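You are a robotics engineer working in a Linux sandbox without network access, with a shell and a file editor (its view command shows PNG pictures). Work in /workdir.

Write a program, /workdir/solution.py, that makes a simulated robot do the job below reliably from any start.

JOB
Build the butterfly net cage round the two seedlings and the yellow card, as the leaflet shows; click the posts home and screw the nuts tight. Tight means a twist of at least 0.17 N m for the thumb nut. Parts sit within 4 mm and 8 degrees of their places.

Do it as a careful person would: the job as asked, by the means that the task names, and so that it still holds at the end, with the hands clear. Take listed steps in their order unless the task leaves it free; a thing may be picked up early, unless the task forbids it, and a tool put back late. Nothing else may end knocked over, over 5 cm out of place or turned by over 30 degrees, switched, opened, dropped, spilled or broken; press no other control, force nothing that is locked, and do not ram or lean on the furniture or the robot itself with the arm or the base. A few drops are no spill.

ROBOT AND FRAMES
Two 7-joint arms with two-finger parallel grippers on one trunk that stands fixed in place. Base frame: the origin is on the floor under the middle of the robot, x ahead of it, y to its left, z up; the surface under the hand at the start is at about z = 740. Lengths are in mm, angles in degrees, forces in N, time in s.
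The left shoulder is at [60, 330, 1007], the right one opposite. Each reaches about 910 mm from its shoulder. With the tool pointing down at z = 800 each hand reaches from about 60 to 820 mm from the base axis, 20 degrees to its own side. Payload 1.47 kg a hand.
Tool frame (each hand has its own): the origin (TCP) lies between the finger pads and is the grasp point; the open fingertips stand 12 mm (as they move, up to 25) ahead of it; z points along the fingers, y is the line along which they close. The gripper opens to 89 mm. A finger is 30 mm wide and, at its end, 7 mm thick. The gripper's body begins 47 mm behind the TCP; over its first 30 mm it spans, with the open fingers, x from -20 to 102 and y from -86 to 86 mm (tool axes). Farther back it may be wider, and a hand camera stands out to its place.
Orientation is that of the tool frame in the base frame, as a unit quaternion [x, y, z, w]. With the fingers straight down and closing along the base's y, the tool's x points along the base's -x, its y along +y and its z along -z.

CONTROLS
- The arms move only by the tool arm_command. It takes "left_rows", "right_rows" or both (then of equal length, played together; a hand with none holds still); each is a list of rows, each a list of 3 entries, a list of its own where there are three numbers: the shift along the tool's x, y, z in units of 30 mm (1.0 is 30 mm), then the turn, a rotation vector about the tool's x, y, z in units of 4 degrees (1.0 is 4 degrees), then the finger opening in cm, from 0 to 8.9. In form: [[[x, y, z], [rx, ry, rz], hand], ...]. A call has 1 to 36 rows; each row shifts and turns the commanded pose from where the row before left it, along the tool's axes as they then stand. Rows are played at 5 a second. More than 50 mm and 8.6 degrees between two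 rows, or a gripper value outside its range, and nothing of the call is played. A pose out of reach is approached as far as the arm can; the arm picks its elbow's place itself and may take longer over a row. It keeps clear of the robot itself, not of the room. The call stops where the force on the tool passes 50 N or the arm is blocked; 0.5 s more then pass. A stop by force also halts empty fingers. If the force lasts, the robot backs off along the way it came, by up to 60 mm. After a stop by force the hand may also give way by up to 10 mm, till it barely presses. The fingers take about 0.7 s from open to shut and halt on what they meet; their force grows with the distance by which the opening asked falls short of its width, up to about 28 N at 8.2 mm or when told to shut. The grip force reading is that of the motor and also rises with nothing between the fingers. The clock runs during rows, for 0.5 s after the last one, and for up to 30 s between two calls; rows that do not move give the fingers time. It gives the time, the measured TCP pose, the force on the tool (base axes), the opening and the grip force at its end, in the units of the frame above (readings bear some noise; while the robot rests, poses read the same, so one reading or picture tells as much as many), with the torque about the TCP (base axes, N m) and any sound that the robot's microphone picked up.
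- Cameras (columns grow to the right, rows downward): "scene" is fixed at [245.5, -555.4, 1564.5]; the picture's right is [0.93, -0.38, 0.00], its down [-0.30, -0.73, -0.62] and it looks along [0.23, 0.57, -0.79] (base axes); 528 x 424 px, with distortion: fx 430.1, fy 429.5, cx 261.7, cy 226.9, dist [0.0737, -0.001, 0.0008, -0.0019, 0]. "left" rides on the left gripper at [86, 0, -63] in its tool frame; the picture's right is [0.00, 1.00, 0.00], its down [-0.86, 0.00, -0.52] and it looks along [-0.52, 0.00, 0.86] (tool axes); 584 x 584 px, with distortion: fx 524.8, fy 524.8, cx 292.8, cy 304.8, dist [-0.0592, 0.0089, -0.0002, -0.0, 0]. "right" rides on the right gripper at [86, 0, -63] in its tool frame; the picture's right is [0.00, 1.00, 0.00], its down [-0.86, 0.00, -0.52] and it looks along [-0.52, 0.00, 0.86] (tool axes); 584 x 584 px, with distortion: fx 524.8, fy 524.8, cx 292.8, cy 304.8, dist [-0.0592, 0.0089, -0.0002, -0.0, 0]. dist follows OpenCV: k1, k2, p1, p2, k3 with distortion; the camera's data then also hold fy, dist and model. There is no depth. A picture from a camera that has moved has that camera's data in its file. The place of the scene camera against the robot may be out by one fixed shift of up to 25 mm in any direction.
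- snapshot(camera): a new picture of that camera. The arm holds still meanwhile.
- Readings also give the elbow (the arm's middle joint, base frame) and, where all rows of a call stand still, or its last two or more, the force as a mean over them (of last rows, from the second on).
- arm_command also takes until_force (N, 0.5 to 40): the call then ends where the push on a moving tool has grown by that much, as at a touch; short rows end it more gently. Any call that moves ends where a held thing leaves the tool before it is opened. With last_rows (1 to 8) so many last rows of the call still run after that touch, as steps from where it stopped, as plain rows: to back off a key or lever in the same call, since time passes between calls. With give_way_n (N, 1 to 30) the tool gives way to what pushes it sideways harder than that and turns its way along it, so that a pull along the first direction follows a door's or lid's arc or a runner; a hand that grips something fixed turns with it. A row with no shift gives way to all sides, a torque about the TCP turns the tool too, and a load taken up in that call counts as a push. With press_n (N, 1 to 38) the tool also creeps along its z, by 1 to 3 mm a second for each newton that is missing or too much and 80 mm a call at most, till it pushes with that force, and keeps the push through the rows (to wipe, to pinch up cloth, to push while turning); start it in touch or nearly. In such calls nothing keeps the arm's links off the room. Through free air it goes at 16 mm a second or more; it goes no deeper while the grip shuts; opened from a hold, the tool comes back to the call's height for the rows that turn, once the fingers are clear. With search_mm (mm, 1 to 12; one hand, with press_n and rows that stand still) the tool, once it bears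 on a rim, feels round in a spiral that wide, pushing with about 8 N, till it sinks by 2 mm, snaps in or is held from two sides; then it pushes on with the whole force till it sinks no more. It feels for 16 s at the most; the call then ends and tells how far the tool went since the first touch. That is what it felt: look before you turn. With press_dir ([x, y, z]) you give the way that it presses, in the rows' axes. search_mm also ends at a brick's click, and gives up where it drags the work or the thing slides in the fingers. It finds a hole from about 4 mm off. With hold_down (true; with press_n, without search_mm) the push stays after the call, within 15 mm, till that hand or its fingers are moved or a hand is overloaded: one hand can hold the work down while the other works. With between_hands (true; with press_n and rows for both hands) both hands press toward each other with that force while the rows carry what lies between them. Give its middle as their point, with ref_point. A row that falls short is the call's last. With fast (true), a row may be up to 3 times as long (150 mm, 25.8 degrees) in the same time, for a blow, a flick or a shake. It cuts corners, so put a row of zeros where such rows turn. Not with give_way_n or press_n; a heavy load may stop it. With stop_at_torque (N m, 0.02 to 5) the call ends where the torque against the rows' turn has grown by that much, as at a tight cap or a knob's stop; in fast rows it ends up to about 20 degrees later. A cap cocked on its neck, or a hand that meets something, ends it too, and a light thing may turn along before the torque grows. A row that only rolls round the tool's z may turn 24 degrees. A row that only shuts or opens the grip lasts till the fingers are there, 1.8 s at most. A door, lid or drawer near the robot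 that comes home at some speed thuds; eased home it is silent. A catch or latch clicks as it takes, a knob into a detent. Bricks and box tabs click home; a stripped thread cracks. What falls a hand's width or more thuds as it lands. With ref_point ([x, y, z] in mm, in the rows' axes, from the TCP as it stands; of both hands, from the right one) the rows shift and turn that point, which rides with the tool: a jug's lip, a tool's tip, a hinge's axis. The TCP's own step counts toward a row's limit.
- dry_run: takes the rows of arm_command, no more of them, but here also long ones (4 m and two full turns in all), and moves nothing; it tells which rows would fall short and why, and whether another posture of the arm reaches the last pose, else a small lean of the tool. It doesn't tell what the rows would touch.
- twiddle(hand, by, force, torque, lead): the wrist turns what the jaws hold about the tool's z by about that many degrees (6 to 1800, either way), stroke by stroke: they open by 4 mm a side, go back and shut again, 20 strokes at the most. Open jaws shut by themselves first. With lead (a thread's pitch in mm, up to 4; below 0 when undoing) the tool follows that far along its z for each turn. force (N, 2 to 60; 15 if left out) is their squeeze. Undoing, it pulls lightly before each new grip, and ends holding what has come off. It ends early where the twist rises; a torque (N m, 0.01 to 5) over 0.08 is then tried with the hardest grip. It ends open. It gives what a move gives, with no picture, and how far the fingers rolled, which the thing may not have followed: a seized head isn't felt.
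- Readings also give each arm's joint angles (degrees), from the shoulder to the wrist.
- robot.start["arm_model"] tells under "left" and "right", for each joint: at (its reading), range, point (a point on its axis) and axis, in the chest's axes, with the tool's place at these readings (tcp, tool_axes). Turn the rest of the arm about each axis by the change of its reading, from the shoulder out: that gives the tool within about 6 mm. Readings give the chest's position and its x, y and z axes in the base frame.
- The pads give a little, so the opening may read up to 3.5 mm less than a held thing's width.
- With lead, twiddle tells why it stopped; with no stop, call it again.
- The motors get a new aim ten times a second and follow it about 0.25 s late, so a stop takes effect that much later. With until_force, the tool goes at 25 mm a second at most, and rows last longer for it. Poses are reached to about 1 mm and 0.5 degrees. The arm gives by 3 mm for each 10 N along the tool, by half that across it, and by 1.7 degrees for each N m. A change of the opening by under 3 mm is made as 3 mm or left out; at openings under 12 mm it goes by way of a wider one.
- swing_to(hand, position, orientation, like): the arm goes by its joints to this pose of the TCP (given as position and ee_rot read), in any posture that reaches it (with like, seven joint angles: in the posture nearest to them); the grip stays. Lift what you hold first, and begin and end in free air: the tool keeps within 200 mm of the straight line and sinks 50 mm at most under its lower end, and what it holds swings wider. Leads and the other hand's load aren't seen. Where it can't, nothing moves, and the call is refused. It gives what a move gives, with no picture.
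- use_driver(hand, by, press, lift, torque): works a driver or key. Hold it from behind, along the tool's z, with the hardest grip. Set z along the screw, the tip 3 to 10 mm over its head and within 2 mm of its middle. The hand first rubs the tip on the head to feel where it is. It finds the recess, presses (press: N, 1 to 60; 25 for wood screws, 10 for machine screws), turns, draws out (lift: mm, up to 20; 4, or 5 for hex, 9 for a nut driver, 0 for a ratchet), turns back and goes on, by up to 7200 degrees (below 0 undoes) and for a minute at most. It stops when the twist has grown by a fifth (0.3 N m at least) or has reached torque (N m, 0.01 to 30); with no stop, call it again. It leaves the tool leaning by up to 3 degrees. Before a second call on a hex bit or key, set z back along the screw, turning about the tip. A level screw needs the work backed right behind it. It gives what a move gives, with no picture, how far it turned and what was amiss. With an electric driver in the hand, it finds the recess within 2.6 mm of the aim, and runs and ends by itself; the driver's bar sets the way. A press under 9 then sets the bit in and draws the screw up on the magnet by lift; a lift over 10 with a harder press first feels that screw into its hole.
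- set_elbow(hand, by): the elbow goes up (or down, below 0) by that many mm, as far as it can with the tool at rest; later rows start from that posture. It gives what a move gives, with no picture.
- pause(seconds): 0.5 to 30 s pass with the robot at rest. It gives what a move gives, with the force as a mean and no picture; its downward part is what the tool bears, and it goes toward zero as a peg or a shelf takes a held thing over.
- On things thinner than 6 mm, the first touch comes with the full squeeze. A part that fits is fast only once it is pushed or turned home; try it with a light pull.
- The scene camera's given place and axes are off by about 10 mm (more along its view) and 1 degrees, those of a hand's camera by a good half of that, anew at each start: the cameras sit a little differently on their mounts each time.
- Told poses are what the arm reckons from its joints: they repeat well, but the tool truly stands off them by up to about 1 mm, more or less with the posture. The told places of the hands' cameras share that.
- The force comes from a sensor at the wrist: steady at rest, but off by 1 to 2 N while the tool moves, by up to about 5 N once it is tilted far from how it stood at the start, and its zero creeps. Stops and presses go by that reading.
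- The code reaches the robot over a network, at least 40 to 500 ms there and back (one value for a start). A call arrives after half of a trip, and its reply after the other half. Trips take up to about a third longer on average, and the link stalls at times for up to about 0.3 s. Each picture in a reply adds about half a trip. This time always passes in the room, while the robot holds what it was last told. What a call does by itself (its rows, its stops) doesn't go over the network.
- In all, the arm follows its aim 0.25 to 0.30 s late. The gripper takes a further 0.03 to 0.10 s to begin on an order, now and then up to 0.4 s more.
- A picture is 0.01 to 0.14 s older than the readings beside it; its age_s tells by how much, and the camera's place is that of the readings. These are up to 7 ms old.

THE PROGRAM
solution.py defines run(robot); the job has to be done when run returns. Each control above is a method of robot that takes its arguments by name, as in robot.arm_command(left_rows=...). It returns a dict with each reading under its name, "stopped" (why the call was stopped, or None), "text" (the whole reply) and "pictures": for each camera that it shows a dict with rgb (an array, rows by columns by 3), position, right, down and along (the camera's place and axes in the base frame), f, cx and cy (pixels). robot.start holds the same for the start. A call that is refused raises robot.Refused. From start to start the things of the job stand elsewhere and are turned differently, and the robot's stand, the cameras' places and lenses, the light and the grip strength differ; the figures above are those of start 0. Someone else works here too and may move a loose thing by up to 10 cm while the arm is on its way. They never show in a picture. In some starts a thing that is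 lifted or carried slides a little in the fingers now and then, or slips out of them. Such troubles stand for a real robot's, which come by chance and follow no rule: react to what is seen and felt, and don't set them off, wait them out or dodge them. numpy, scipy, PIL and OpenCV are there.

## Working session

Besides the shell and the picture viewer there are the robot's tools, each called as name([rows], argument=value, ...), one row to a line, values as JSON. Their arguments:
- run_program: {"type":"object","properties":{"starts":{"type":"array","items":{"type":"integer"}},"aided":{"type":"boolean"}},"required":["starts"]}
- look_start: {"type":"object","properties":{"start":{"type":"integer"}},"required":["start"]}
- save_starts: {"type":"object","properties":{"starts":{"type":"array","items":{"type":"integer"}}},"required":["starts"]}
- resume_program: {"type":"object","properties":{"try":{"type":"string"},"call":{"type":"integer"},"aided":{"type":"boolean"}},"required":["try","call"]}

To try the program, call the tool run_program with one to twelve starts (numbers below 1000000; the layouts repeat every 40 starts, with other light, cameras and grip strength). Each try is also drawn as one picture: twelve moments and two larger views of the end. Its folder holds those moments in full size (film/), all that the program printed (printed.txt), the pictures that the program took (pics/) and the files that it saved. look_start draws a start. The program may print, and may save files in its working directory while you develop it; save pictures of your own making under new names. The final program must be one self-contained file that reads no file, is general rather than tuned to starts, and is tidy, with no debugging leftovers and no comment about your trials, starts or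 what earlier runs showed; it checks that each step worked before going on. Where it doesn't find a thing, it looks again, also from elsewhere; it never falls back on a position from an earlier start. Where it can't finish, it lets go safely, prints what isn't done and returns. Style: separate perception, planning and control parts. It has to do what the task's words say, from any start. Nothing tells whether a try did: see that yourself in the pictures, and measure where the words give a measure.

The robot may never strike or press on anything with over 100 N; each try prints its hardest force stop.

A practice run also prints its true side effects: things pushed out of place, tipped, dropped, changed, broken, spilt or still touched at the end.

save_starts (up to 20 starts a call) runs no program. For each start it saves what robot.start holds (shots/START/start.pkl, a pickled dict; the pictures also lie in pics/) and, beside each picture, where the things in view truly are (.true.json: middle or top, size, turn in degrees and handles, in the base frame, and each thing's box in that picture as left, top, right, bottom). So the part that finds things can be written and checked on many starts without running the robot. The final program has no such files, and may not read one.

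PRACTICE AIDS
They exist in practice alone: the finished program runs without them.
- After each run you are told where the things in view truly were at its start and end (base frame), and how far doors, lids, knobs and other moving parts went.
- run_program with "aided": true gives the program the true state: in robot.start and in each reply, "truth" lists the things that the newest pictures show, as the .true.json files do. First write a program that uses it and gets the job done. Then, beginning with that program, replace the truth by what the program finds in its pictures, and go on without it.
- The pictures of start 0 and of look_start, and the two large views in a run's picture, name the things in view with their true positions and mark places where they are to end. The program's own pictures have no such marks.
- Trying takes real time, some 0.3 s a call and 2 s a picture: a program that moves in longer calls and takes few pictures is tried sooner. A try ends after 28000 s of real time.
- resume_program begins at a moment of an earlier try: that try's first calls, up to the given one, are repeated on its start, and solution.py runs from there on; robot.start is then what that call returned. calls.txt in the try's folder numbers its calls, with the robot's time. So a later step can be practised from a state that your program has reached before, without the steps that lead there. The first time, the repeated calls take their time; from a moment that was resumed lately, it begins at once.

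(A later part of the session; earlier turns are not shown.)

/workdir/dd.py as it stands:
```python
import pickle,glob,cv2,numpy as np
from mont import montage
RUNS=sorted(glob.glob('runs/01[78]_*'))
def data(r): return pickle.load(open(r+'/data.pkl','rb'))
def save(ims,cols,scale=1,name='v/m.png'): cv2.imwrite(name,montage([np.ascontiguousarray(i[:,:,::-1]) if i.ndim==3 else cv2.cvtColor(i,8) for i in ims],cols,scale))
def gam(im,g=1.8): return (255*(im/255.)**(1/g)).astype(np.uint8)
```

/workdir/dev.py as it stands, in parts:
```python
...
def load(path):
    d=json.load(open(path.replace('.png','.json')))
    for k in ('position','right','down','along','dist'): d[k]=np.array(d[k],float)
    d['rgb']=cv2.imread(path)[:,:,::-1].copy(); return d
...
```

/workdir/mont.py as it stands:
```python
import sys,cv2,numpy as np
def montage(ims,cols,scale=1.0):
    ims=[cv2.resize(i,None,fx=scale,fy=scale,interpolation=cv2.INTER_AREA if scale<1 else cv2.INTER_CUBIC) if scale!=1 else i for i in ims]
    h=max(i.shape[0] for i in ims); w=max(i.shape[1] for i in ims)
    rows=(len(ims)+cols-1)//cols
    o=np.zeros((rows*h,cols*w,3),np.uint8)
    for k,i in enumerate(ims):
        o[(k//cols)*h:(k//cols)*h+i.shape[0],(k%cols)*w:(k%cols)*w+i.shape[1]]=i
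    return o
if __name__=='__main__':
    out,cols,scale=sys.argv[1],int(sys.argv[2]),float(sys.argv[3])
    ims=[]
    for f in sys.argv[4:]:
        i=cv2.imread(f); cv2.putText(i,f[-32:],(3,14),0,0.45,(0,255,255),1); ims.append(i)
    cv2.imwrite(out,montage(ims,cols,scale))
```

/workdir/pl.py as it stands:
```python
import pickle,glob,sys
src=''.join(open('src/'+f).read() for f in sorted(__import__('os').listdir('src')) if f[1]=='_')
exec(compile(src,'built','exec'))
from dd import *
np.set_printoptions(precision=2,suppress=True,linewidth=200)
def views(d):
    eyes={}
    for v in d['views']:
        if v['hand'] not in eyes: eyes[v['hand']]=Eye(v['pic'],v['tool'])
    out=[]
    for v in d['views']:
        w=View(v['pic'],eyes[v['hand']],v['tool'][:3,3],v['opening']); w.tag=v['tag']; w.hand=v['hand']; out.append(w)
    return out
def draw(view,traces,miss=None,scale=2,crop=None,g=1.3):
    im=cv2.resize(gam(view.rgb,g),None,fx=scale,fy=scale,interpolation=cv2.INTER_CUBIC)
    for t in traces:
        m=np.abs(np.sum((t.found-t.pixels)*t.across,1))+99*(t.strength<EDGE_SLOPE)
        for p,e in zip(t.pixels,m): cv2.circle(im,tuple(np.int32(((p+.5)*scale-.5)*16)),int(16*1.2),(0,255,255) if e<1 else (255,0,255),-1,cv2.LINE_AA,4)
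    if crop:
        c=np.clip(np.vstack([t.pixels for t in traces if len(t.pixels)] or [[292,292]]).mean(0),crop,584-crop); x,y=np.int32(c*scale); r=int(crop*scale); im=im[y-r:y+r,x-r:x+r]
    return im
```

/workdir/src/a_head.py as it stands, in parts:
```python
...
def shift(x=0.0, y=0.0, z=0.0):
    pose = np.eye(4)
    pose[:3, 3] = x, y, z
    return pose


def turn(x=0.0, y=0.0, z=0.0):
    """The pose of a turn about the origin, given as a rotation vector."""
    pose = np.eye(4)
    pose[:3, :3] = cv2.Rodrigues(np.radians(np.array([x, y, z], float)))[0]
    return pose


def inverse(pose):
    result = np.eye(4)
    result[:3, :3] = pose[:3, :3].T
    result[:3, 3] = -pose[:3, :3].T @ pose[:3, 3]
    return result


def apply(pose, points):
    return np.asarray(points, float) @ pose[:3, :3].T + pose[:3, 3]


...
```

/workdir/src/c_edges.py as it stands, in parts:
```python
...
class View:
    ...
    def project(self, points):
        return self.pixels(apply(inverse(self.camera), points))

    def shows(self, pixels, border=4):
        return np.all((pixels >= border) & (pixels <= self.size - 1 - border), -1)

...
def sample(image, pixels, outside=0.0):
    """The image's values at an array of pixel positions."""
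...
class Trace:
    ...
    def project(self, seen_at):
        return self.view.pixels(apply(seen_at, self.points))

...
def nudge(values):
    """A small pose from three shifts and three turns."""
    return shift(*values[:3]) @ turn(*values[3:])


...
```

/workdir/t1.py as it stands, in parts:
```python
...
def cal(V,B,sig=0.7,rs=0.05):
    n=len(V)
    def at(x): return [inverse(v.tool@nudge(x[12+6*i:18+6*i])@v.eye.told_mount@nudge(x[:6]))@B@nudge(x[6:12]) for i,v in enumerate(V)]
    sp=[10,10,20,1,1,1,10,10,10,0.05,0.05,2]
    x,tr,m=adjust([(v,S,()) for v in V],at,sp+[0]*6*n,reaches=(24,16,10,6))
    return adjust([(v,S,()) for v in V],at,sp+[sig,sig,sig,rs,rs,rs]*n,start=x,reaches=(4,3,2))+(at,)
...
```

```bash
cd /workdir; cat src/dev_collect.py; cat dm.py; cat reach.py
```

```text
import json,pickle
SH={'left':np.array([60.,330,1007.3]),'right':np.array([60.,-330,1007.3])}
def W(n,T):
    z=T[:3,2]; F=T[:3,3]-247*z-SH[n]; a=F@z; return np.hypot(a,np.sqrt(F@F-a*a)-76)
class A:
    def __init__(s,g,n): s.g=g; s.n=n; s.o=89
    @property
    def pose(s):
        T=np.eye(4); T[:3,:3]=Rotation.from_quat(s.g.last[s.n+'_ee_rot']).as_matrix(); T[:3,3]=s.g.last[s.n+'_position']; return T
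    def wound(s,T):
        y,sw=yaw_and_swing(T); az=heading(T[:3,3]-SH[s.n]); return az+(y-az)%360,sw
    def go(s,T,o=None):
        if o is not None: s.o=o
        P=s.pose; y0,s0=s.wound(P); y1,s1=s.wound(T)
        n=int(max(1,np.ceil(distance(P,T)/45),np.ceil(np.hypot(y1-y0,np.linalg.norm(s1-s0))/7.5)))
        rows=[];at=P
        for i in range(1,n+1):
            t=i/n; Q=shift(*(P[:3,3]*(1-t)+T[:3,3]*t))@turn(*(s0+(s1-s0)*t))@attitude(y0+(y1-y0)*t)
            d=inverse(at)@Q; at=Q; rows.append([list(d[:3,3]/30),list(turn_of(d)/4),s.o/10])
        rows+=[[[0,0,0],[0,0,0],s.o/10]]*2
        for i in range(0,len(rows),36):
            r=s.g.r.arm_command(**{s.n+'_rows':rows[i:i+36]}); s.g.last={**s.g.last,**r}
            if r['stopped'] or 'out of reach' in r['text']: print('STOP',s.n,T[:3,3],r['text'][-200:])
    def snap(s,tag):
        r=s.g.r.snapshot(camera=s.n); p=dict(r['pictures'][s.n]); 
        s.g.data.append(dict(tag=tag,hand=s.n,pic=p,tool=s.pose,opening=s.g.last[s.n+'_grip_width'],truth=r.get('truth')))
        t=r['truth']; t=t['things'] if isinstance(t,dict) else t
        for x in t: s.g.seen[(x['name'],tuple(x['centre']))]=x
    def look(s,target,dist,tag,lean=-31,rel=0,o=None):
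        R=attitude(heading(np.array(target)-SH[s.n])+180+rel,lean)
        T=shift(*(np.array(target)-apply(R,[-.5155*dist+86,0,.8569*dist-63])))@R
        if W(s.n,T)>640: return
        s.go(T,o); s.snap(tag)
class G: pass
def run(robot):
    g=G(); g.r=robot; g.last=robot.start; g.data=[]; g.seen={}
    L,R=A(g,'left'),A(g,'right')
    t=robot.start['truth']; t=t['things'] if isinstance(t,dict) else t
    c=np.array([x for x in t if 'card' in x['name']][0]['centre'])+[25,365,0]; c[2]=768
    rows={h.n+'_rows':[[[0,0,0],[0,0,g.last[h.n+'_joint angles'][6]/40*(1 if h is L else -1)],8.9]]*10+[[[0,0,0],[0,0,0],8.9]]*2 for h in (L,R)}
    g.last={**g.last,**robot.arm_command(**rows)}
    park={L:shift(330,480,1150)@attitude(200),R:shift(330,-430,1150)@attitude(160)}
    L.go(park[L])
    for h in (R,L):
        s=1 if h is L else -1
        h.look([540,30+s*100,750],560,'overview')
        for y in ((-330,-150) if h is R else (450,290,130)): h.look(c+[-45,y,-18],480,'survey')
        h.look(c,430,'cal'); h.look(c,280,'cal',o=45); h.look(c+[0,0,0],280,'cal',lean=-15,rel=-35*s,o=0); h.o=89
        if c[0]<520:
            for rel,lean in ((-100,-31),(100,-31),(-110,0),(0,0),(110,0),(0,-55)): h.look(c,300,'xcal',lean=lean,rel=rel,o=(25 if lean==0 else 65))
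            h.o=89
        if h is L:
            odd=[x for x in g.seen.values() if ('nut' in x['name'] or 'seedling' in x['name'])]
            odd=sorted(odd,key=lambda x:-x['tilt']); odd=odd[:max(2,sum(x['tilt']>0 for x in odd))]
            for x in odd:
                p=np.array(x['centre'],float)
                h.look(p,290,'close'); h.look(p,300,'close',lean=0,rel=-60); h.look(p,300,'close',lean=0,rel=60)
        h.go(park[h])
    pickle.dump(dict(views=g.data,things=list(g.seen.values()),base=c),open('data.pkl','wb'))
    print(len(g.data),g.last['t'])
import sys,pickle,cv2,numpy as np
from mont import montage
d=pickle.load(open(sys.argv[1]+'/data.pkl','rb')); ims=[]
sel=[int(a) for a in sys.argv[4:]] or range(len(d['views']))
for i in sel:
    v=d['views'][i]; im=v['pic']['rgb'][:,:,::-1].copy(); cv2.putText(im,'%d %s %s'%(i,v['hand'][0],v['tag']),(5,30),0,1,(0,255,255),2); ims.append(im)
cv2.imwrite('v/m.png',montage(ims,int(sys.argv[2]),float(sys.argv[3])))
print({k:v for k,v in d['views'][0]['pic'].items() if k!='rgb'})
from lib1 import *
def W(side,p,R):
    z=R[:,2]; F=np.array(p)-247*z-[60,330*side,1007.3]; a=F@z; b=np.sqrt(F@F-a*a)
    return np.hypot(a,b-76)
def best(side,pts,yaws,lim=640,offs=(0,),fw=(0,)):
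    for lean in range(0,81,5):
      for o in offs:
       for e in fw:
        for sg in (1,-1):
            ok=[]
            for (p,yw) in pts:
                ok.append(min(W(side,np.array(p)+Rz(y)@[o*s,0,0],Ry(-e)@att(y,lean*sg)) for y in yw for s in (1,))<lim)
            if all(ok): return '%3d o%d'%(lean*sg,o)+(' e%d'%e if e else '')
    return ' no'
for bx in (614,664):
  for by in (-70,-20,30,80,130):
    print('base',bx,by)
    for side in (-1,1):
        n='RL'[side>0]
        s=' %s pick: '%n
        s+='card'+best(side,[((bx-25,by-365,860),(90,270))],0)
        s+=' posts'+','.join(best(side,[((bx-135,by-170-65*k,880),(0,90,180,270))],0) for k in range(4))
        s+=' short'+','.join(best(side,[((bx+d,by-235,880),(90,270))],0) for d in (-50,5))
        s+=' long'+','.join(best(side,[((bx+d,by-270,870),(90,270))],0,offs=(0,-40,40),fw=(0,)) for d in (60,115))+'/'+best(side,[((bx+115,by-270,870),(90,270))],0,fw=(3,))
        print(s)
        s=' %s place: '%n
        s+='card'+best(side,[((bx,by,860),(0,180))],0)
        s+=' posts'+','.join(best(side,[((bx+a,by+b,885),(0,90,180,270))],0) for a in (-60,60) for b in (-95,95))
        s+=' short'+','.join(best(side,[((bx,by+d,985),(0,180))],0) for d in (-95,95))
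        s+=' long'+','.join(best(side,[((bx+d,by,985),(90,270))],0,offs=(0,-40,40)) for d in (-60,60))
        s+=' nuts'+','.join(best(side,[((bx+a,by+b,915),range(0,360,15))],0,lim=644) for a in (-60,60) for b in (-95,95))
        print(s)
```

```bash
cd /workdir; cat lib1.py; ls runs; ls runs/018_start48; python3 -c "
import pickle
d=pickle.load(open('runs/018_start67/data.pkl','rb'))
for t in d['things']: print(t)
print(d['base'])
print([(i,v['hand'][0],v['tag']) for i,v in enumerate(d['views'])])
"
```

```text
import numpy as np, cv2, time
from scipy.spatial.transform import Rotation as Rot
DOWN=np.array([[-1.,0,0],[0,1,0],[0,0,-1]])
def rv(v): return Rot.from_rotvec(np.radians(np.asarray(v,float))).as_matrix()
def Rz(a): return rv([0,0,a])
def Ry(a): return rv([0,a,0])
def Rx(a): return rv([a,0,0])
def vec(R): return np.degrees(Rot.from_matrix(R).as_rotvec())
def att(yaw,lean=0): return Rz(yaw)@Ry(-lean)@DOWN
CAM=np.array([86.,0,-63]); ALONG=np.array([-0.5155,0,0.8569])
def split(R):
    z=R[:,2]; ax=np.cross([0,0,-1.],z); s=np.linalg.norm(ax)
    sw=ax/s*np.degrees(np.arctan2(s,-z[2])) if s>1e-9 else np.zeros(3)
    M=rv(-sw)@R@DOWN.T
    return np.degrees(np.arctan2(M[1,0],M[0,0])),sw
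class H:
    def __init__(s,rig,name):
        s.rig=rig; s.name=name; s.side=1 if name=='left' else -1
        s.sync(); s.g=rig.last[name+'_grip_width']
    def meas(s): return np.array(s.rig.last[s.name+'_position'],float),Rot.from_quat(s.rig.last[s.name+'_ee_rot']).as_matrix()
    def sync(s): s.p,s.R=s.meas()
    def wind(s,p,R):
        yaw,sw=split(R); az=np.degrees(np.arctan2(p[1]-330*s.side,p[0]-60))
        return az+(yaw-az)%360,sw
    def rows(s,p,R,step,ang):
        y0,s0=s.wind(s.p,s.R); y1,s1=s.wind(p,R)
        if np.linalg.norm(vec(s.R.T@R))<20: y1=y0+(y1-y0+180)%360-180
        n=int(max(1,np.ceil(np.linalg.norm(p-s.p)/step),np.ceil(np.hypot(y1-y0,np.linalg.norm(s1-s0))/ang)))
        out=[];p0=s.p.copy()
        for i in range(1,n+1):
            t=i/n; q=p0+(p-p0)*t; Q=rv(s0+(s1-s0)*t)@Rz(y0+(y1-y0)*t)@DOWN
            out.append([list(s.R.T@(q-s.p)/30),list(vec(s.R.T@Q)/4),s.g/10]); s.p,s.R=q,Q
        return out
    def show(s,tag):
        L=s.rig.last;h=s.name;p,R=s.meas()
        extra=[l for l in L['text'].split('\n') if not l.startswith(('left_','right_','t:','chest','left joints','right joints','truth'))]
        print(tag,h[0],p,'F',L[h+'_force'],'M',L[h+'_moment'],'w',L[h+'_grip_width'],L[h+'_grip_force'],'t',L['t'],' | '.join(extra).replace('the commanded pose now lies on the row\'s line, as far along as the tool got','').replace('the force on the tool changed by as much as was asked','felt')[:330])
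    def go(s,p=None,R=None,g=None,step=45,ang=7.5,hold=0,tag=None,**kw):
        if g is not None: s.g=g
        rows=s.rows(np.array(p,float) if p is not None else s.p,s.R if R is None else R,step,ang)+[[[0,0,0],[0,0,0],s.g/10]]*hold
        for i in range(0,len(rows),36):
            L=s.rig.last=s.rig.r.arm_command(**{s.name+'_rows':rows[i:i+36]},**kw)
            if L['stopped'] and kw.get('until_force') and not tag: s.sync(); break
            if L['stopped'] or 'out of reach' in L['text'] or kw.get('press_n'):
                s.sync(); tag=tag or 'STOP'; break
        else:
            p,R=s.meas()
            if hold and np.linalg.norm(L[s.name+"_force"])<3 and (np.linalg.norm(p-s.p)>2.5 or np.linalg.norm(vec(R@s.R.T))>0.6):
                print('   resync',np.round(p-s.p,1),np.round(vec(R@s.R.T),1)); s.sync()
        if tag: s.show(tag)
        return L
    def by(s,d,**kw): return s.go(s.p+np.array(d,float),**kw)
    def snap(s,name=None):
        r=s.rig.r.snapshot(camera=s.name); s.rig.last={**s.rig.last,**r}; pic=r['pictures'][s.name]
        if name: cv2.imwrite(name+'.png',pic['rgb'][:,:,::-1])
        return pic
    def look(s,target,dist,R,name=None):
        s.go(np.array(target)-R@ALONG*dist-R@CAM,R,hold=1); return s.snap(name)
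class Rig:
    def __init__(s,robot):
        s.r=robot; s.last=robot.start; s.L=H(s,'left'); s.R=H(s,'right')
        rows={}
        for h in (s.L,s.R):
            j=s.last[h.name+'_joint angles'][6]*(-1 if h.side>0 else 1)
            j=s.last[h.name+'_joint angles'][6]; a=-j*(1 if h.side<0 else -1)
            rows[h.name+'_rows']=[[[0,0,0],[0,0,a/4/10],8.9]]*10+[[[0,0,0],[0,0,0],8.9]]*2
        s.last={**s.last,**robot.arm_command(**rows)}; s.L.sync(); s.R.sync(); print(s.last['left_joint angles'],s.last['right_joint angles'])
    def truth(s,name):
        t=s.last['truth']; t=t['things'] if isinstance(t,dict) else t
        print('   truth',name,[(x['centre'],x['yaw'],x['tilt']) for x in t if name in x['name']])
def things(g,name):
    t=g.last['truth']; t=t['things'] if isinstance(t,dict) else t
    return [x for x in t if name in x['name']]
def base(g):
    P=np.array([x['centre'][:2] for x in things(g,'post')]); c=P.mean(0); d=P-c
    n=np.sign(d)*[60,95]; a=np.degrees(np.arctan2(np.sum(n[:,0]*d[:,1]-n[:,1]*d[:,0]),np.sum(n*d)))
    print('   base',len(P),c,round(a,2)); return np.array([*c,0]),a
002_start1
004_start0
005_start0
006_start0
007_start0
008_start0
009_start0
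010_start0
011_start0
012_start0
013_start0
014_start14
014_start16
014_start2
014_start21
014_start22
014_start24
014_start6
014_start7
015_start6
016_start14
016_start16
016_start2
016_start21
016_start22
016_start7
017_start69
018_start48
018_start49
018_start50
018_start52
018_start53
018_start66
018_start67
018_start70
018_start76
018_start78
calls.txt
data.pkl
film
film.png
pics
printed.txt
solution.py
{'name': 'yellow pest card', 'centre': [539.0, -285.0, 789.0], 'size': [45.0, 3.0, 78.0], 'yaw': -90.0, 'tilt': 0, 'foot_top_z': [750.0, 828.0]}
{'name': 'cauliflower seedling', 'centre': [514.0, 247.0, 794.0], 'size': [51.0, 50.0, 88.0], 'yaw': 89.0, 'tilt': 0, 'foot_top_z': [750.0, 838.0]}
{'name': 'cauliflower seedling', 'centre': [442.0, 555.0, 763.0], 'size': [51.0, 50.0, 88.0], 'yaw': 32.0, 'tilt': 80, 'foot_top_z': [723.0, 804.0]}
{'name': 'long net panel', 'centre': [679.0, -190.0, 799.0], 'size': [178.0, 4.0, 99.0], 'yaw': -90.0, 'tilt': 0, 'foot_top_z': [750.0, 849.0]}
{'name': 'long net panel', 'centre': [624.0, -190.0, 799.0], 'size': [178.0, 4.0, 99.0], 'yaw': -90.0, 'tilt': 0, 'foot_top_z': [750.0, 849.0]}
{'name': 'short net panel', 'centre': [569.0, -155.0, 799.0], 'size': [108.0, 4.0, 99.0], 'yaw': -90.0, 'tilt': 0, 'foot_top_z': [750.0, 849.0]}
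{'name': 'short net panel', 'centre': [514.0, -155.0, 799.0], 'size': [108.0, 4.0, 99.0], 'yaw': -90.0, 'tilt': 0, 'foot_top_z': [750.0, 849.0]}
{'name': 'net roof', 'centre': [629.0, 355.0, 771.0], 'size': [218.0, 148.0, 25.0], 'yaw': -90.0, 'tilt': 0, 'foot_top_z': [758.0, 783.0]}
{'name': 'corner post', 'centre': [429.0, -90.0, 814.0], 'size': [22.0, 22.0, 127.0], 'yaw': -90.0, 'tilt': 0, 'foot_top_z': [751.0, 878.0]}
{'name': 'corner post', 'centre': [429.0, -155.0, 814.0], 'size': [22.0, 22.0, 127.0], 'yaw': -90.0, 'tilt': 0, 'foot_top_z': [751.0, 878.0]}
{'name': 'corner post', 'centre': [429.0, -220.0, 814.0], 'size': [22.0, 22.0, 127.0], 'yaw': -90.0, 'tilt': 0, 'foot_top_z': [751.0, 878.0]}
{'name': 'corner post', 'centre': [429.0, -285.0, 814.0], 'size': [22.0, 22.0, 127.0], 'yaw': -90.0, 'tilt': 0, 'foot_top_z': [751.0, 878.0]}
{'name': 'thumb nut', 'centre': [385.0, 229.0, 757.0], 'size': [25.0, 25.0, 15.0], 'yaw': -2.0, 'tilt': 0, 'foot_top_z': [750.0, 765.0]}
{'name': 'thumb nut', 'centre': [388.0, 178.0, 757.0], 'size': [25.0, 25.0, 15.0], 'yaw': 174.0, 'tilt': 0, 'foot_top_z': [750.0, 765.0]}
{'name': 'thumb nut', 'centre': [405.0, 430.0, 757.0], 'size': [25.0, 25.0, 15.0], 'yaw': -150.0, 'tilt': 0, 'foot_top_z': [750.0, 765.0]}
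{'name': 'thumb nut', 'centre': [406.0, 525.0, 752.0], 'size': [25.0, 25.0, 15.0], 'yaw': 150.0, 'tilt': 90, 'foot_top_z': [735.0, 768.0]}
{'name': 'cage base', 'centre': [564.0, 80.0, 759.0], 'size': [230.0, 160.0, 18.0], 'yaw': -90.0, 'tilt': 0, 'foot_top_z': [750.0, 768.0]}
{'name': 'cage board', 'centre': [544.0, 80.0, 756.0], 'size': [860.0, 350.0, 32.0], 'yaw': -90.0, 'tilt': 0, 'foot_top_z': [740.0, 772.0]}
[564.  80. 768.]
[(0, 'r', 'overview'), (1, 'r', 'survey'), (2, 'r', 'survey'), (3, 'r', 'cal'), (4, 'r', 'cal'), (5, 'r', 'cal'), (6, 'l', 'overview'), (7, 'l', 'survey'), (8, 'l', 'survey'), (9, 'l', 'survey'), (10, 'l', 'cal'), (11, 'l', 'cal'), (12, 'l', 'cal'), (13, 'l', 'close'), (14, 'l', 'close'), (15, 'l', 'close'), (16, 'l', 'close'), (17, 'l', 'close'), (18, 'l', 'close')]
```

View /workdir/start0/pics/000_scene.png

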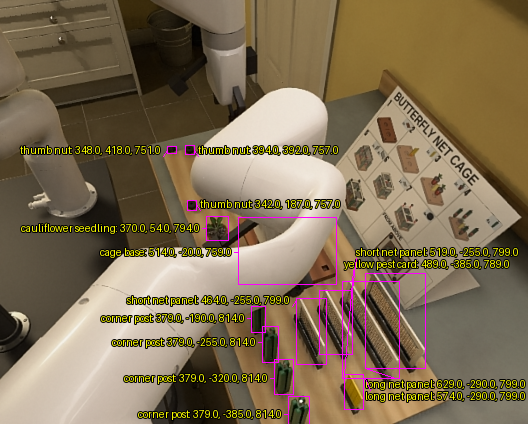

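```bash
cd /workdir; python3 dm.py runs/018_start67 3 0.8 0 1 2 6 7 8 9 13 16
```

```text
{'position': array([ 539.6,  -69.8, 1310.9]), 'right': array([ 4.737e-01, -8.807e-01,  2.000e-04]), 'down': array([-0.8807, -0.4737, -0.0016]), 'along': array([ 1.6e-03,  6.0e-04, -1.0e+00]), 'f': 524.8, 'cx': 292.8, 'cy': 304.8, 'fy': 524.8, 'dist': array([-0.0592,  0.0089, -0.0002, -0.    ,  0.    ]), 'model': 'radial', 'age_s': 0.077}
```

View /workdir/v/m.png

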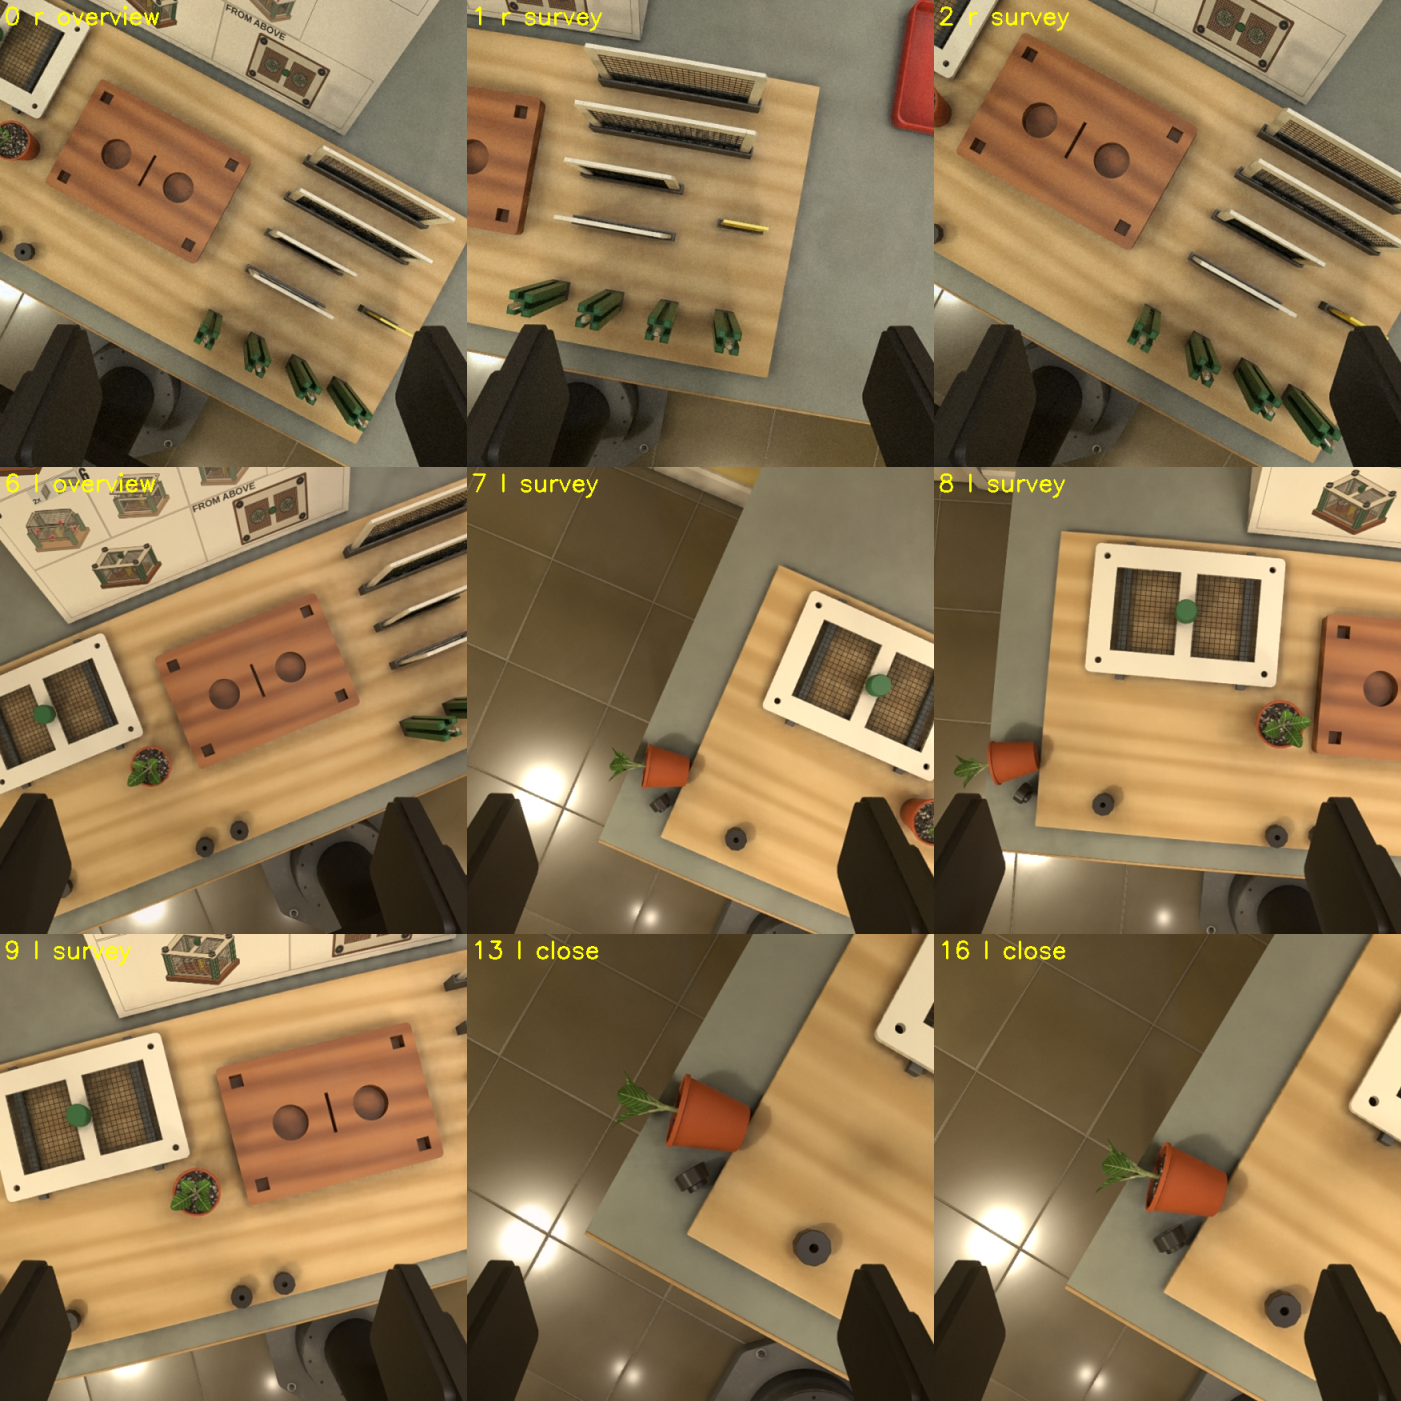

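```bash
cd /workdir; cat > cal_all.py <<'E'
from t1 import *
out={}
for r in RUNS:
    d=data(r); W=views(d); B=shift(*d['base'])@turn(z=90)
    for h in ('left','right'):
        V=[v for v in W if v.hand==h and v.tag in('cal','xcal')]
        v=V[0]; px=v.project(apply(B,[[x,y,0] for x in range(-100,101,10) for y in (-40,-30,30,40)])); v.eye.white=np.median(sample(v.rgb,px),0)/BASE_COLOUR
        def at(x): return [inverse(v.tool@nudge(x[6+6*i:12+6*i])@v.eye.told_mount@nudge(x[:6]))@B for i,v in enumerate(V)]
        x,tr,m,at=cal(V,B); out[r,h]=(v.eye.told_mount@nudge(x[:6]),v.eye.white); print(r,h,x[:12],v.eye.white)
pickle.dump(out,open('cals.pkl','wb'))
E
python3 cal_all.py
cat >> pl.py <<'E'
def cviews(r):
    d=data(r); V=views(d); C=pickle.load(open('cals.pkl','rb'))
    for v in V: v.eye.mount,v.eye.white=C[r,v.hand]
    return d,V
def crop(v,p,mm=25,size=300,g=1.6):
    c=v.project(np.array(p,float)); z=apply(inverse(v.camera),p)[2]; s=size/(2*mm*524.8/z)
    M=np.array([[s,0,size/2-s*c[0]],[0,s,size/2-s*c[1]]]); return cv2.warpAffine(gam(v.rgb,g),M,(size,size),flags=cv2.INTER_CUBIC),M
E
cat > t3.py <<'E'
from pl import *
ims=[]
for r in RUNS:
    d,V=cviews(r)
    for t in d['things']:
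        if 'nut' in t['name'] and t['tilt']>30:
            vs=[v for v in V if v.tag=='close' and np.linalg.norm(v.project(np.array(t['centre']))-[292,304])<30][:3]
            print(r,t,len(vs))
            ims+=[crop(v,t['centre'],size=230,g=2)[0] for v in vs]
save(ims,6)
E
python3 t3.py
```

```text
runs/017_start69 left [-3.87  1.31 17.31 -0.1  -0.1   0.28  0.01 -0.04  0.17  0.02  0.04  0.05] [238.75 189.39 115.44]
runs/017_start69 right [-0.21 -1.01  1.88 -0.24  0.41  0.05 -0.64 -0.3  -0.09 -0.    0.06 -0.01] [243.75 192.42 120.59]
runs/018_start48 left [ 2.15  5.95 -8.19 -0.35  0.47  0.29  0.11  0.4  -0.31  0.02 -0.02  0.11] [238.75 187.88 110.29]
runs/018_start48 right [-4.09  0.53  3.76 -0.86 -0.12  0.18  0.52 -0.21  0.23 -0.01 -0.05 -0.04] [250.62 198.48 120.59]
runs/018_start49 left [-5.4   3.19  1.73 -0.3  -0.02  0.04 -0.46  1.58  1.81  0.   -0.    0.24] [200.62 160.61 102.94]
runs/018_start49 right [-0.33  0.67 -5.6   0.16  0.02  0.29  0.17 -0.79 -1.46  0.    0.    0.19] [201.88 157.58  97.06]
runs/018_start50 left [-0.54  1.11 -3.53 -0.27 -0.06 -0.11 -0.24  0.01 -0.63  0.    0.    0.09] [173.75 134.09  82.35]
runs/018_start50 right [ 2.64 -1.74  6.9   0.51 -0.48  0.26  0.72 -0.19  2.69 -0.    0.    0.12] [133.75 107.58  69.12]
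runs/018_start52 left [ 2.8   1.14  7.05  0.05  0.22  0.64 -0.03  0.02  0.31 -0.   -0.    0.44] [184.38 157.58 102.94]
runs/018_start52 right [ 0.81 -3.94 -5.47  0.11 -0.48 -0.46  0.15 -0.46 -0.3  -0.    0.   -0.12] [178.75 140.91  88.24]
runs/018_start53 left [-2.03 -0.52 -0.13  0.27 -0.3  -0.02 -0.68  0.64  0.63  0.    0.    0.31] [195.62 150.    96.32]
runs/018_start53 right [ 3.93 -3.96 -4.89 -0.07  0.    0.66  0.76 -0.18  0.85  0.    0.    0.14] [142.5  110.61  69.12]
runs/018_start66 left [ 2.    0.02 -9.82  0.25  0.13  0.01  0.51  0.11 -0.38  0.01 -0.02  0.17] [177.5  139.39  86.76]
runs/018_start66 right [ 0.14  2.6  -6.5   0.01  0.07 -0.09  0.98 -1.07  0.8  -0.06 -0.07  0.06] [196.88 150.76  90.44]
runs/018_start67 left [ 3.16  0.06 -6.51  0.26 -0.01 -0.46  1.81 -0.6  -1.93  0.01  0.    0.14] [228.75 175.76 108.82]
runs/018_start67 right [-2.31 -0.14 -8.62 -0.48 -0.13 -0.17 -0.04 -0.84 -2.41  0.    0.   -0.06] [196.88 157.58  98.53]
runs/018_start70 left [ 2.81 -2.9  -5.56  0.6   0.66  0.26  0.23 -0.07 -0.25 -0.01 -0.03  0.07] [196.88 154.55  98.53]
runs/018_start70 right [ 1.88  2.93  5.26 -0.37 -0.06  0.7   0.84 -0.28  0.21 -0.03 -0.06  0.03] [197.5  157.58  98.53]
runs/018_start76 left [ -0.01   2.79 -12.79  -0.36   0.52  -0.03   0.34  -1.37  -2.9   -0.    -0.    -0.21] [238.75 187.88 111.03]
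runs/018_start76 right [ 0.78 -4.39 -5.06  0.44  0.05 -0.24 -0.67 -0.21  0.02 -0.    0.   -0.09] [272.5  227.27 146.32]
runs/018_start78 left [  2.14  -2.44 -14.5    0.02  -0.24  -0.17   0.23   0.49  -0.57   0.03   0.03   0.08] [180.   140.91  91.18]
runs/018_start78 right [ 3.76  3.11  0.27 -0.41  0.11  0.45 -0.4   0.13 -0.29 -0.02  0.08 -0.02] [198.75 150.76  94.12]
runs/018_start49 {'name': 'thumb nut', 'centre': [345.0, 57.0, 752.0], 'size': [25.0, 25.0, 15.0], 'yaw': -95.0, 'tilt': 90, 'foot_top_z': [735.0, 768.0]} 3
runs/018_start52 {'name': 'thumb nut', 'centre': [404.0, 209.0, 752.0], 'size': [25.0, 25.0, 15.0], 'yaw': -94.0, 'tilt': 90, 'foot_top_z': [735.0, 768.0]} 3
runs/018_start52 {'name': 'thumb nut', 'centre': [402.0, 395.0, 752.0], 'size': [25.0, 25.0, 15.0], 'yaw': -90.0, 'tilt': 90, 'foot_top_z': [735.0, 768.0]} 3
runs/018_start53 {'name': 'thumb nut', 'centre': [359.0, -44.0, 750.0], 'size': [25.0, 25.0, 15.0], 'yaw': -9.0, 'tilt': 44, 'foot_top_z': [734.0, 767.0]} 3
runs/018_start53 {'name': 'thumb nut', 'centre': [481.0, 374.0, 750.0], 'size': [25.0, 25.0, 15.0], 'yaw': 0.0, 'tilt': 44, 'foot_top_z': [734.0, 767.0]} 3
runs/018_start53 {'name': 'thumb nut', 'centre': [360.0, 66.0, 751.0], 'size': [25.0, 25.0, 15.0], 'yaw': -42.0, 'tilt': 55, 'foot_top_z': [734.0, 769.0]} 3
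runs/018_start66 {'name': 'thumb nut', 'centre': [329.0, 486.0, 752.0], 'size': [25.0, 25.0, 15.0], 'yaw': -175.0, 'tilt': 90, 'foot_top_z': [735.0, 768.0]} 3
runs/018_start67 {'name': 'thumb nut', 'centre': [406.0, 525.0, 752.0], 'size': [25.0, 25.0, 15.0], 'yaw': 150.0, 'tilt': 90, 'foot_top_z': [735.0, 768.0]} 3
runs/018_start70 {'name': 'thumb nut', 'centre': [260.0, 338.0, 751.0], 'size': [25.0, 25.0, 15.0], 'yaw': -103.0, 'tilt': 50, 'foot_top_z': [734.0, 768.0]} 2
runs/018_start76 {'name': 'thumb nut', 'centre': [453.0, 303.0, 752.0], 'size': [25.0, 25.0, 15.0], 'yaw': 106.0, 'tilt': 90, 'foot_top_z': [735.0, 768.0]} 3
```

View /workdir/v/m.png

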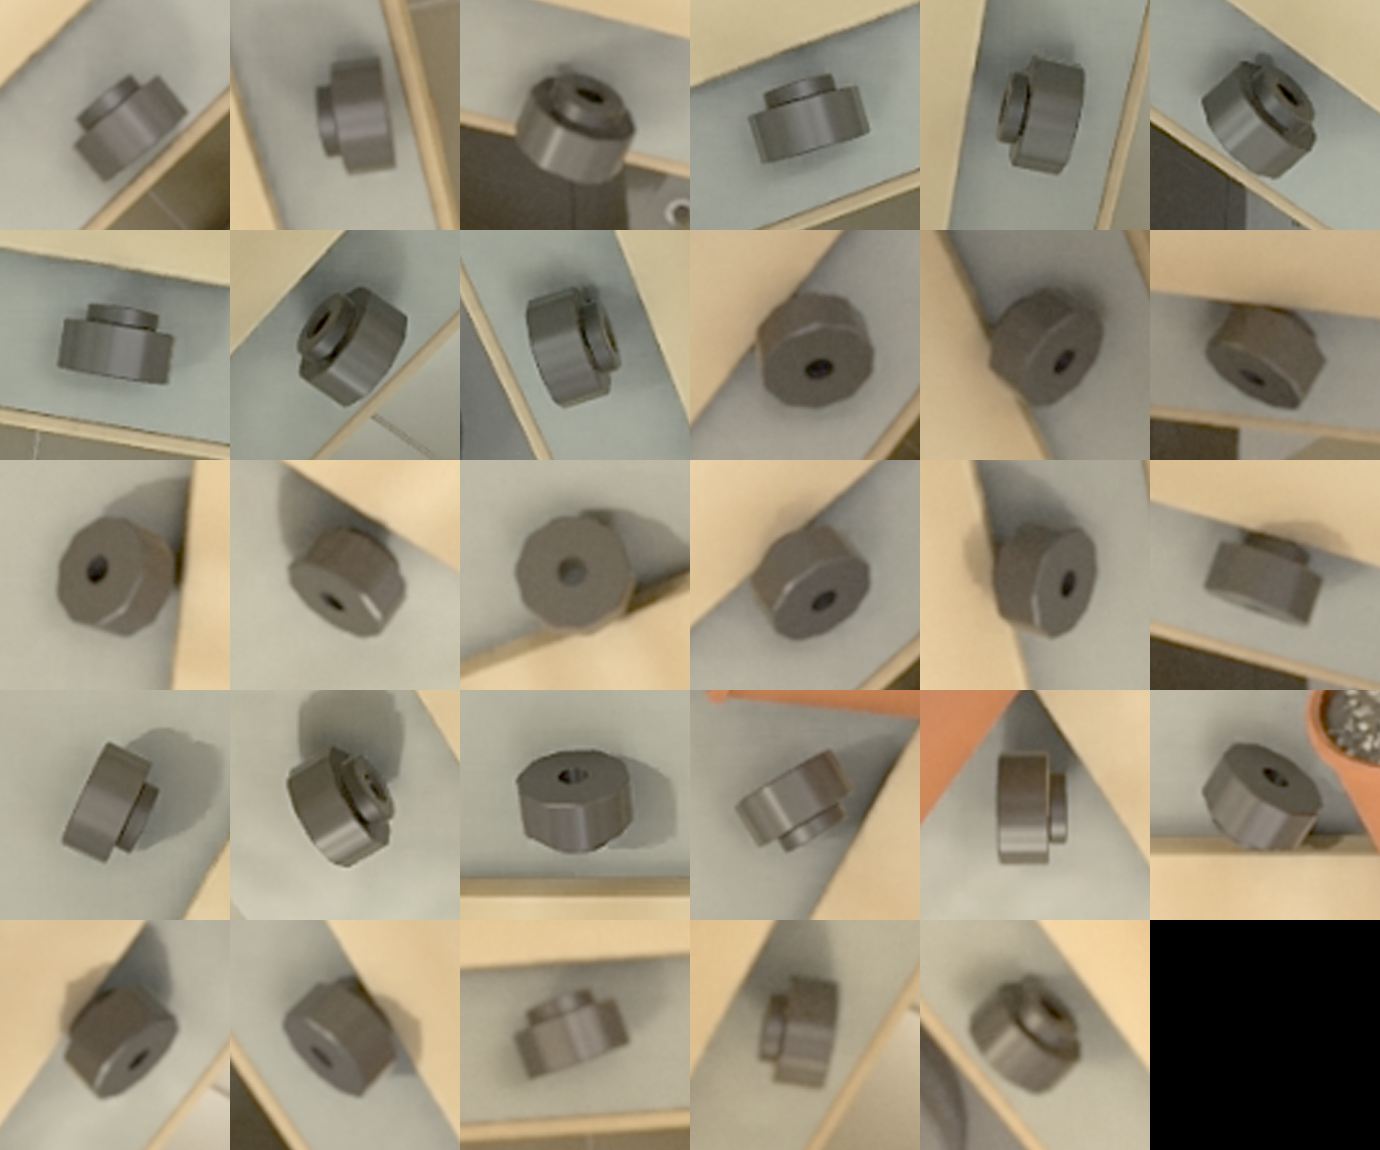

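```bash
cd /workdir; cat > t3.py <<'E'
from pl import *
ims=[]
d,V=cviews('runs/018_start48')
def best(p,n=3):
    vs=[v for v in V if v.shows(v.project(np.array(p,float)),50) and apply(inverse(v.camera),p)[2]>0]
    vs.sort(key=lambda v:apply(inverse(v.camera),p)[2]); return vs[:n]
done=set()
for t in d['things']:
    if t['name'] in done or 'cage' in t['name'] or 'nut' in t['name']: continue
    done.add(t['name']); print(t)
    ims+=[crop(v,t['centre'],mm=max(t['size'])*.62,size=340,g=1.5)[0] for v in best(t['centre'],4)]
save(ims,4)
E
python3 t3.py
```

```text
{'name': 'yellow pest card', 'centre': [439.0, -285.0, 789.0], 'size': [45.0, 3.0, 78.0], 'yaw': -90.0, 'tilt': 0, 'foot_top_z': [750.0, 828.0]}
{'name': 'cauliflower seedling', 'centre': [389.0, 270.0, 794.0], 'size': [51.0, 50.0, 88.0], 'yaw': -90.0, 'tilt': 0, 'foot_top_z': [750.0, 838.0]}
{'name': 'long net panel', 'centre': [579.0, -190.0, 799.0], 'size': [178.0, 4.0, 99.0], 'yaw': -90.0, 'tilt': 0, 'foot_top_z': [750.0, 849.0]}
{'name': 'short net panel', 'centre': [469.0, -155.0, 799.0], 'size': [108.0, 4.0, 99.0], 'yaw': -90.0, 'tilt': 0, 'foot_top_z': [750.0, 849.0]}
{'name': 'net roof', 'centre': [529.0, 355.0, 771.0], 'size': [218.0, 148.0, 25.0], 'yaw': -90.0, 'tilt': 0, 'foot_top_z': [758.0, 783.0]}
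{'name': 'corner post', 'centre': [329.0, -90.0, 814.0], 'size': [22.0, 22.0, 127.0], 'yaw': -90.0, 'tilt': 0, 'foot_top_z': [751.0, 878.0]}
```

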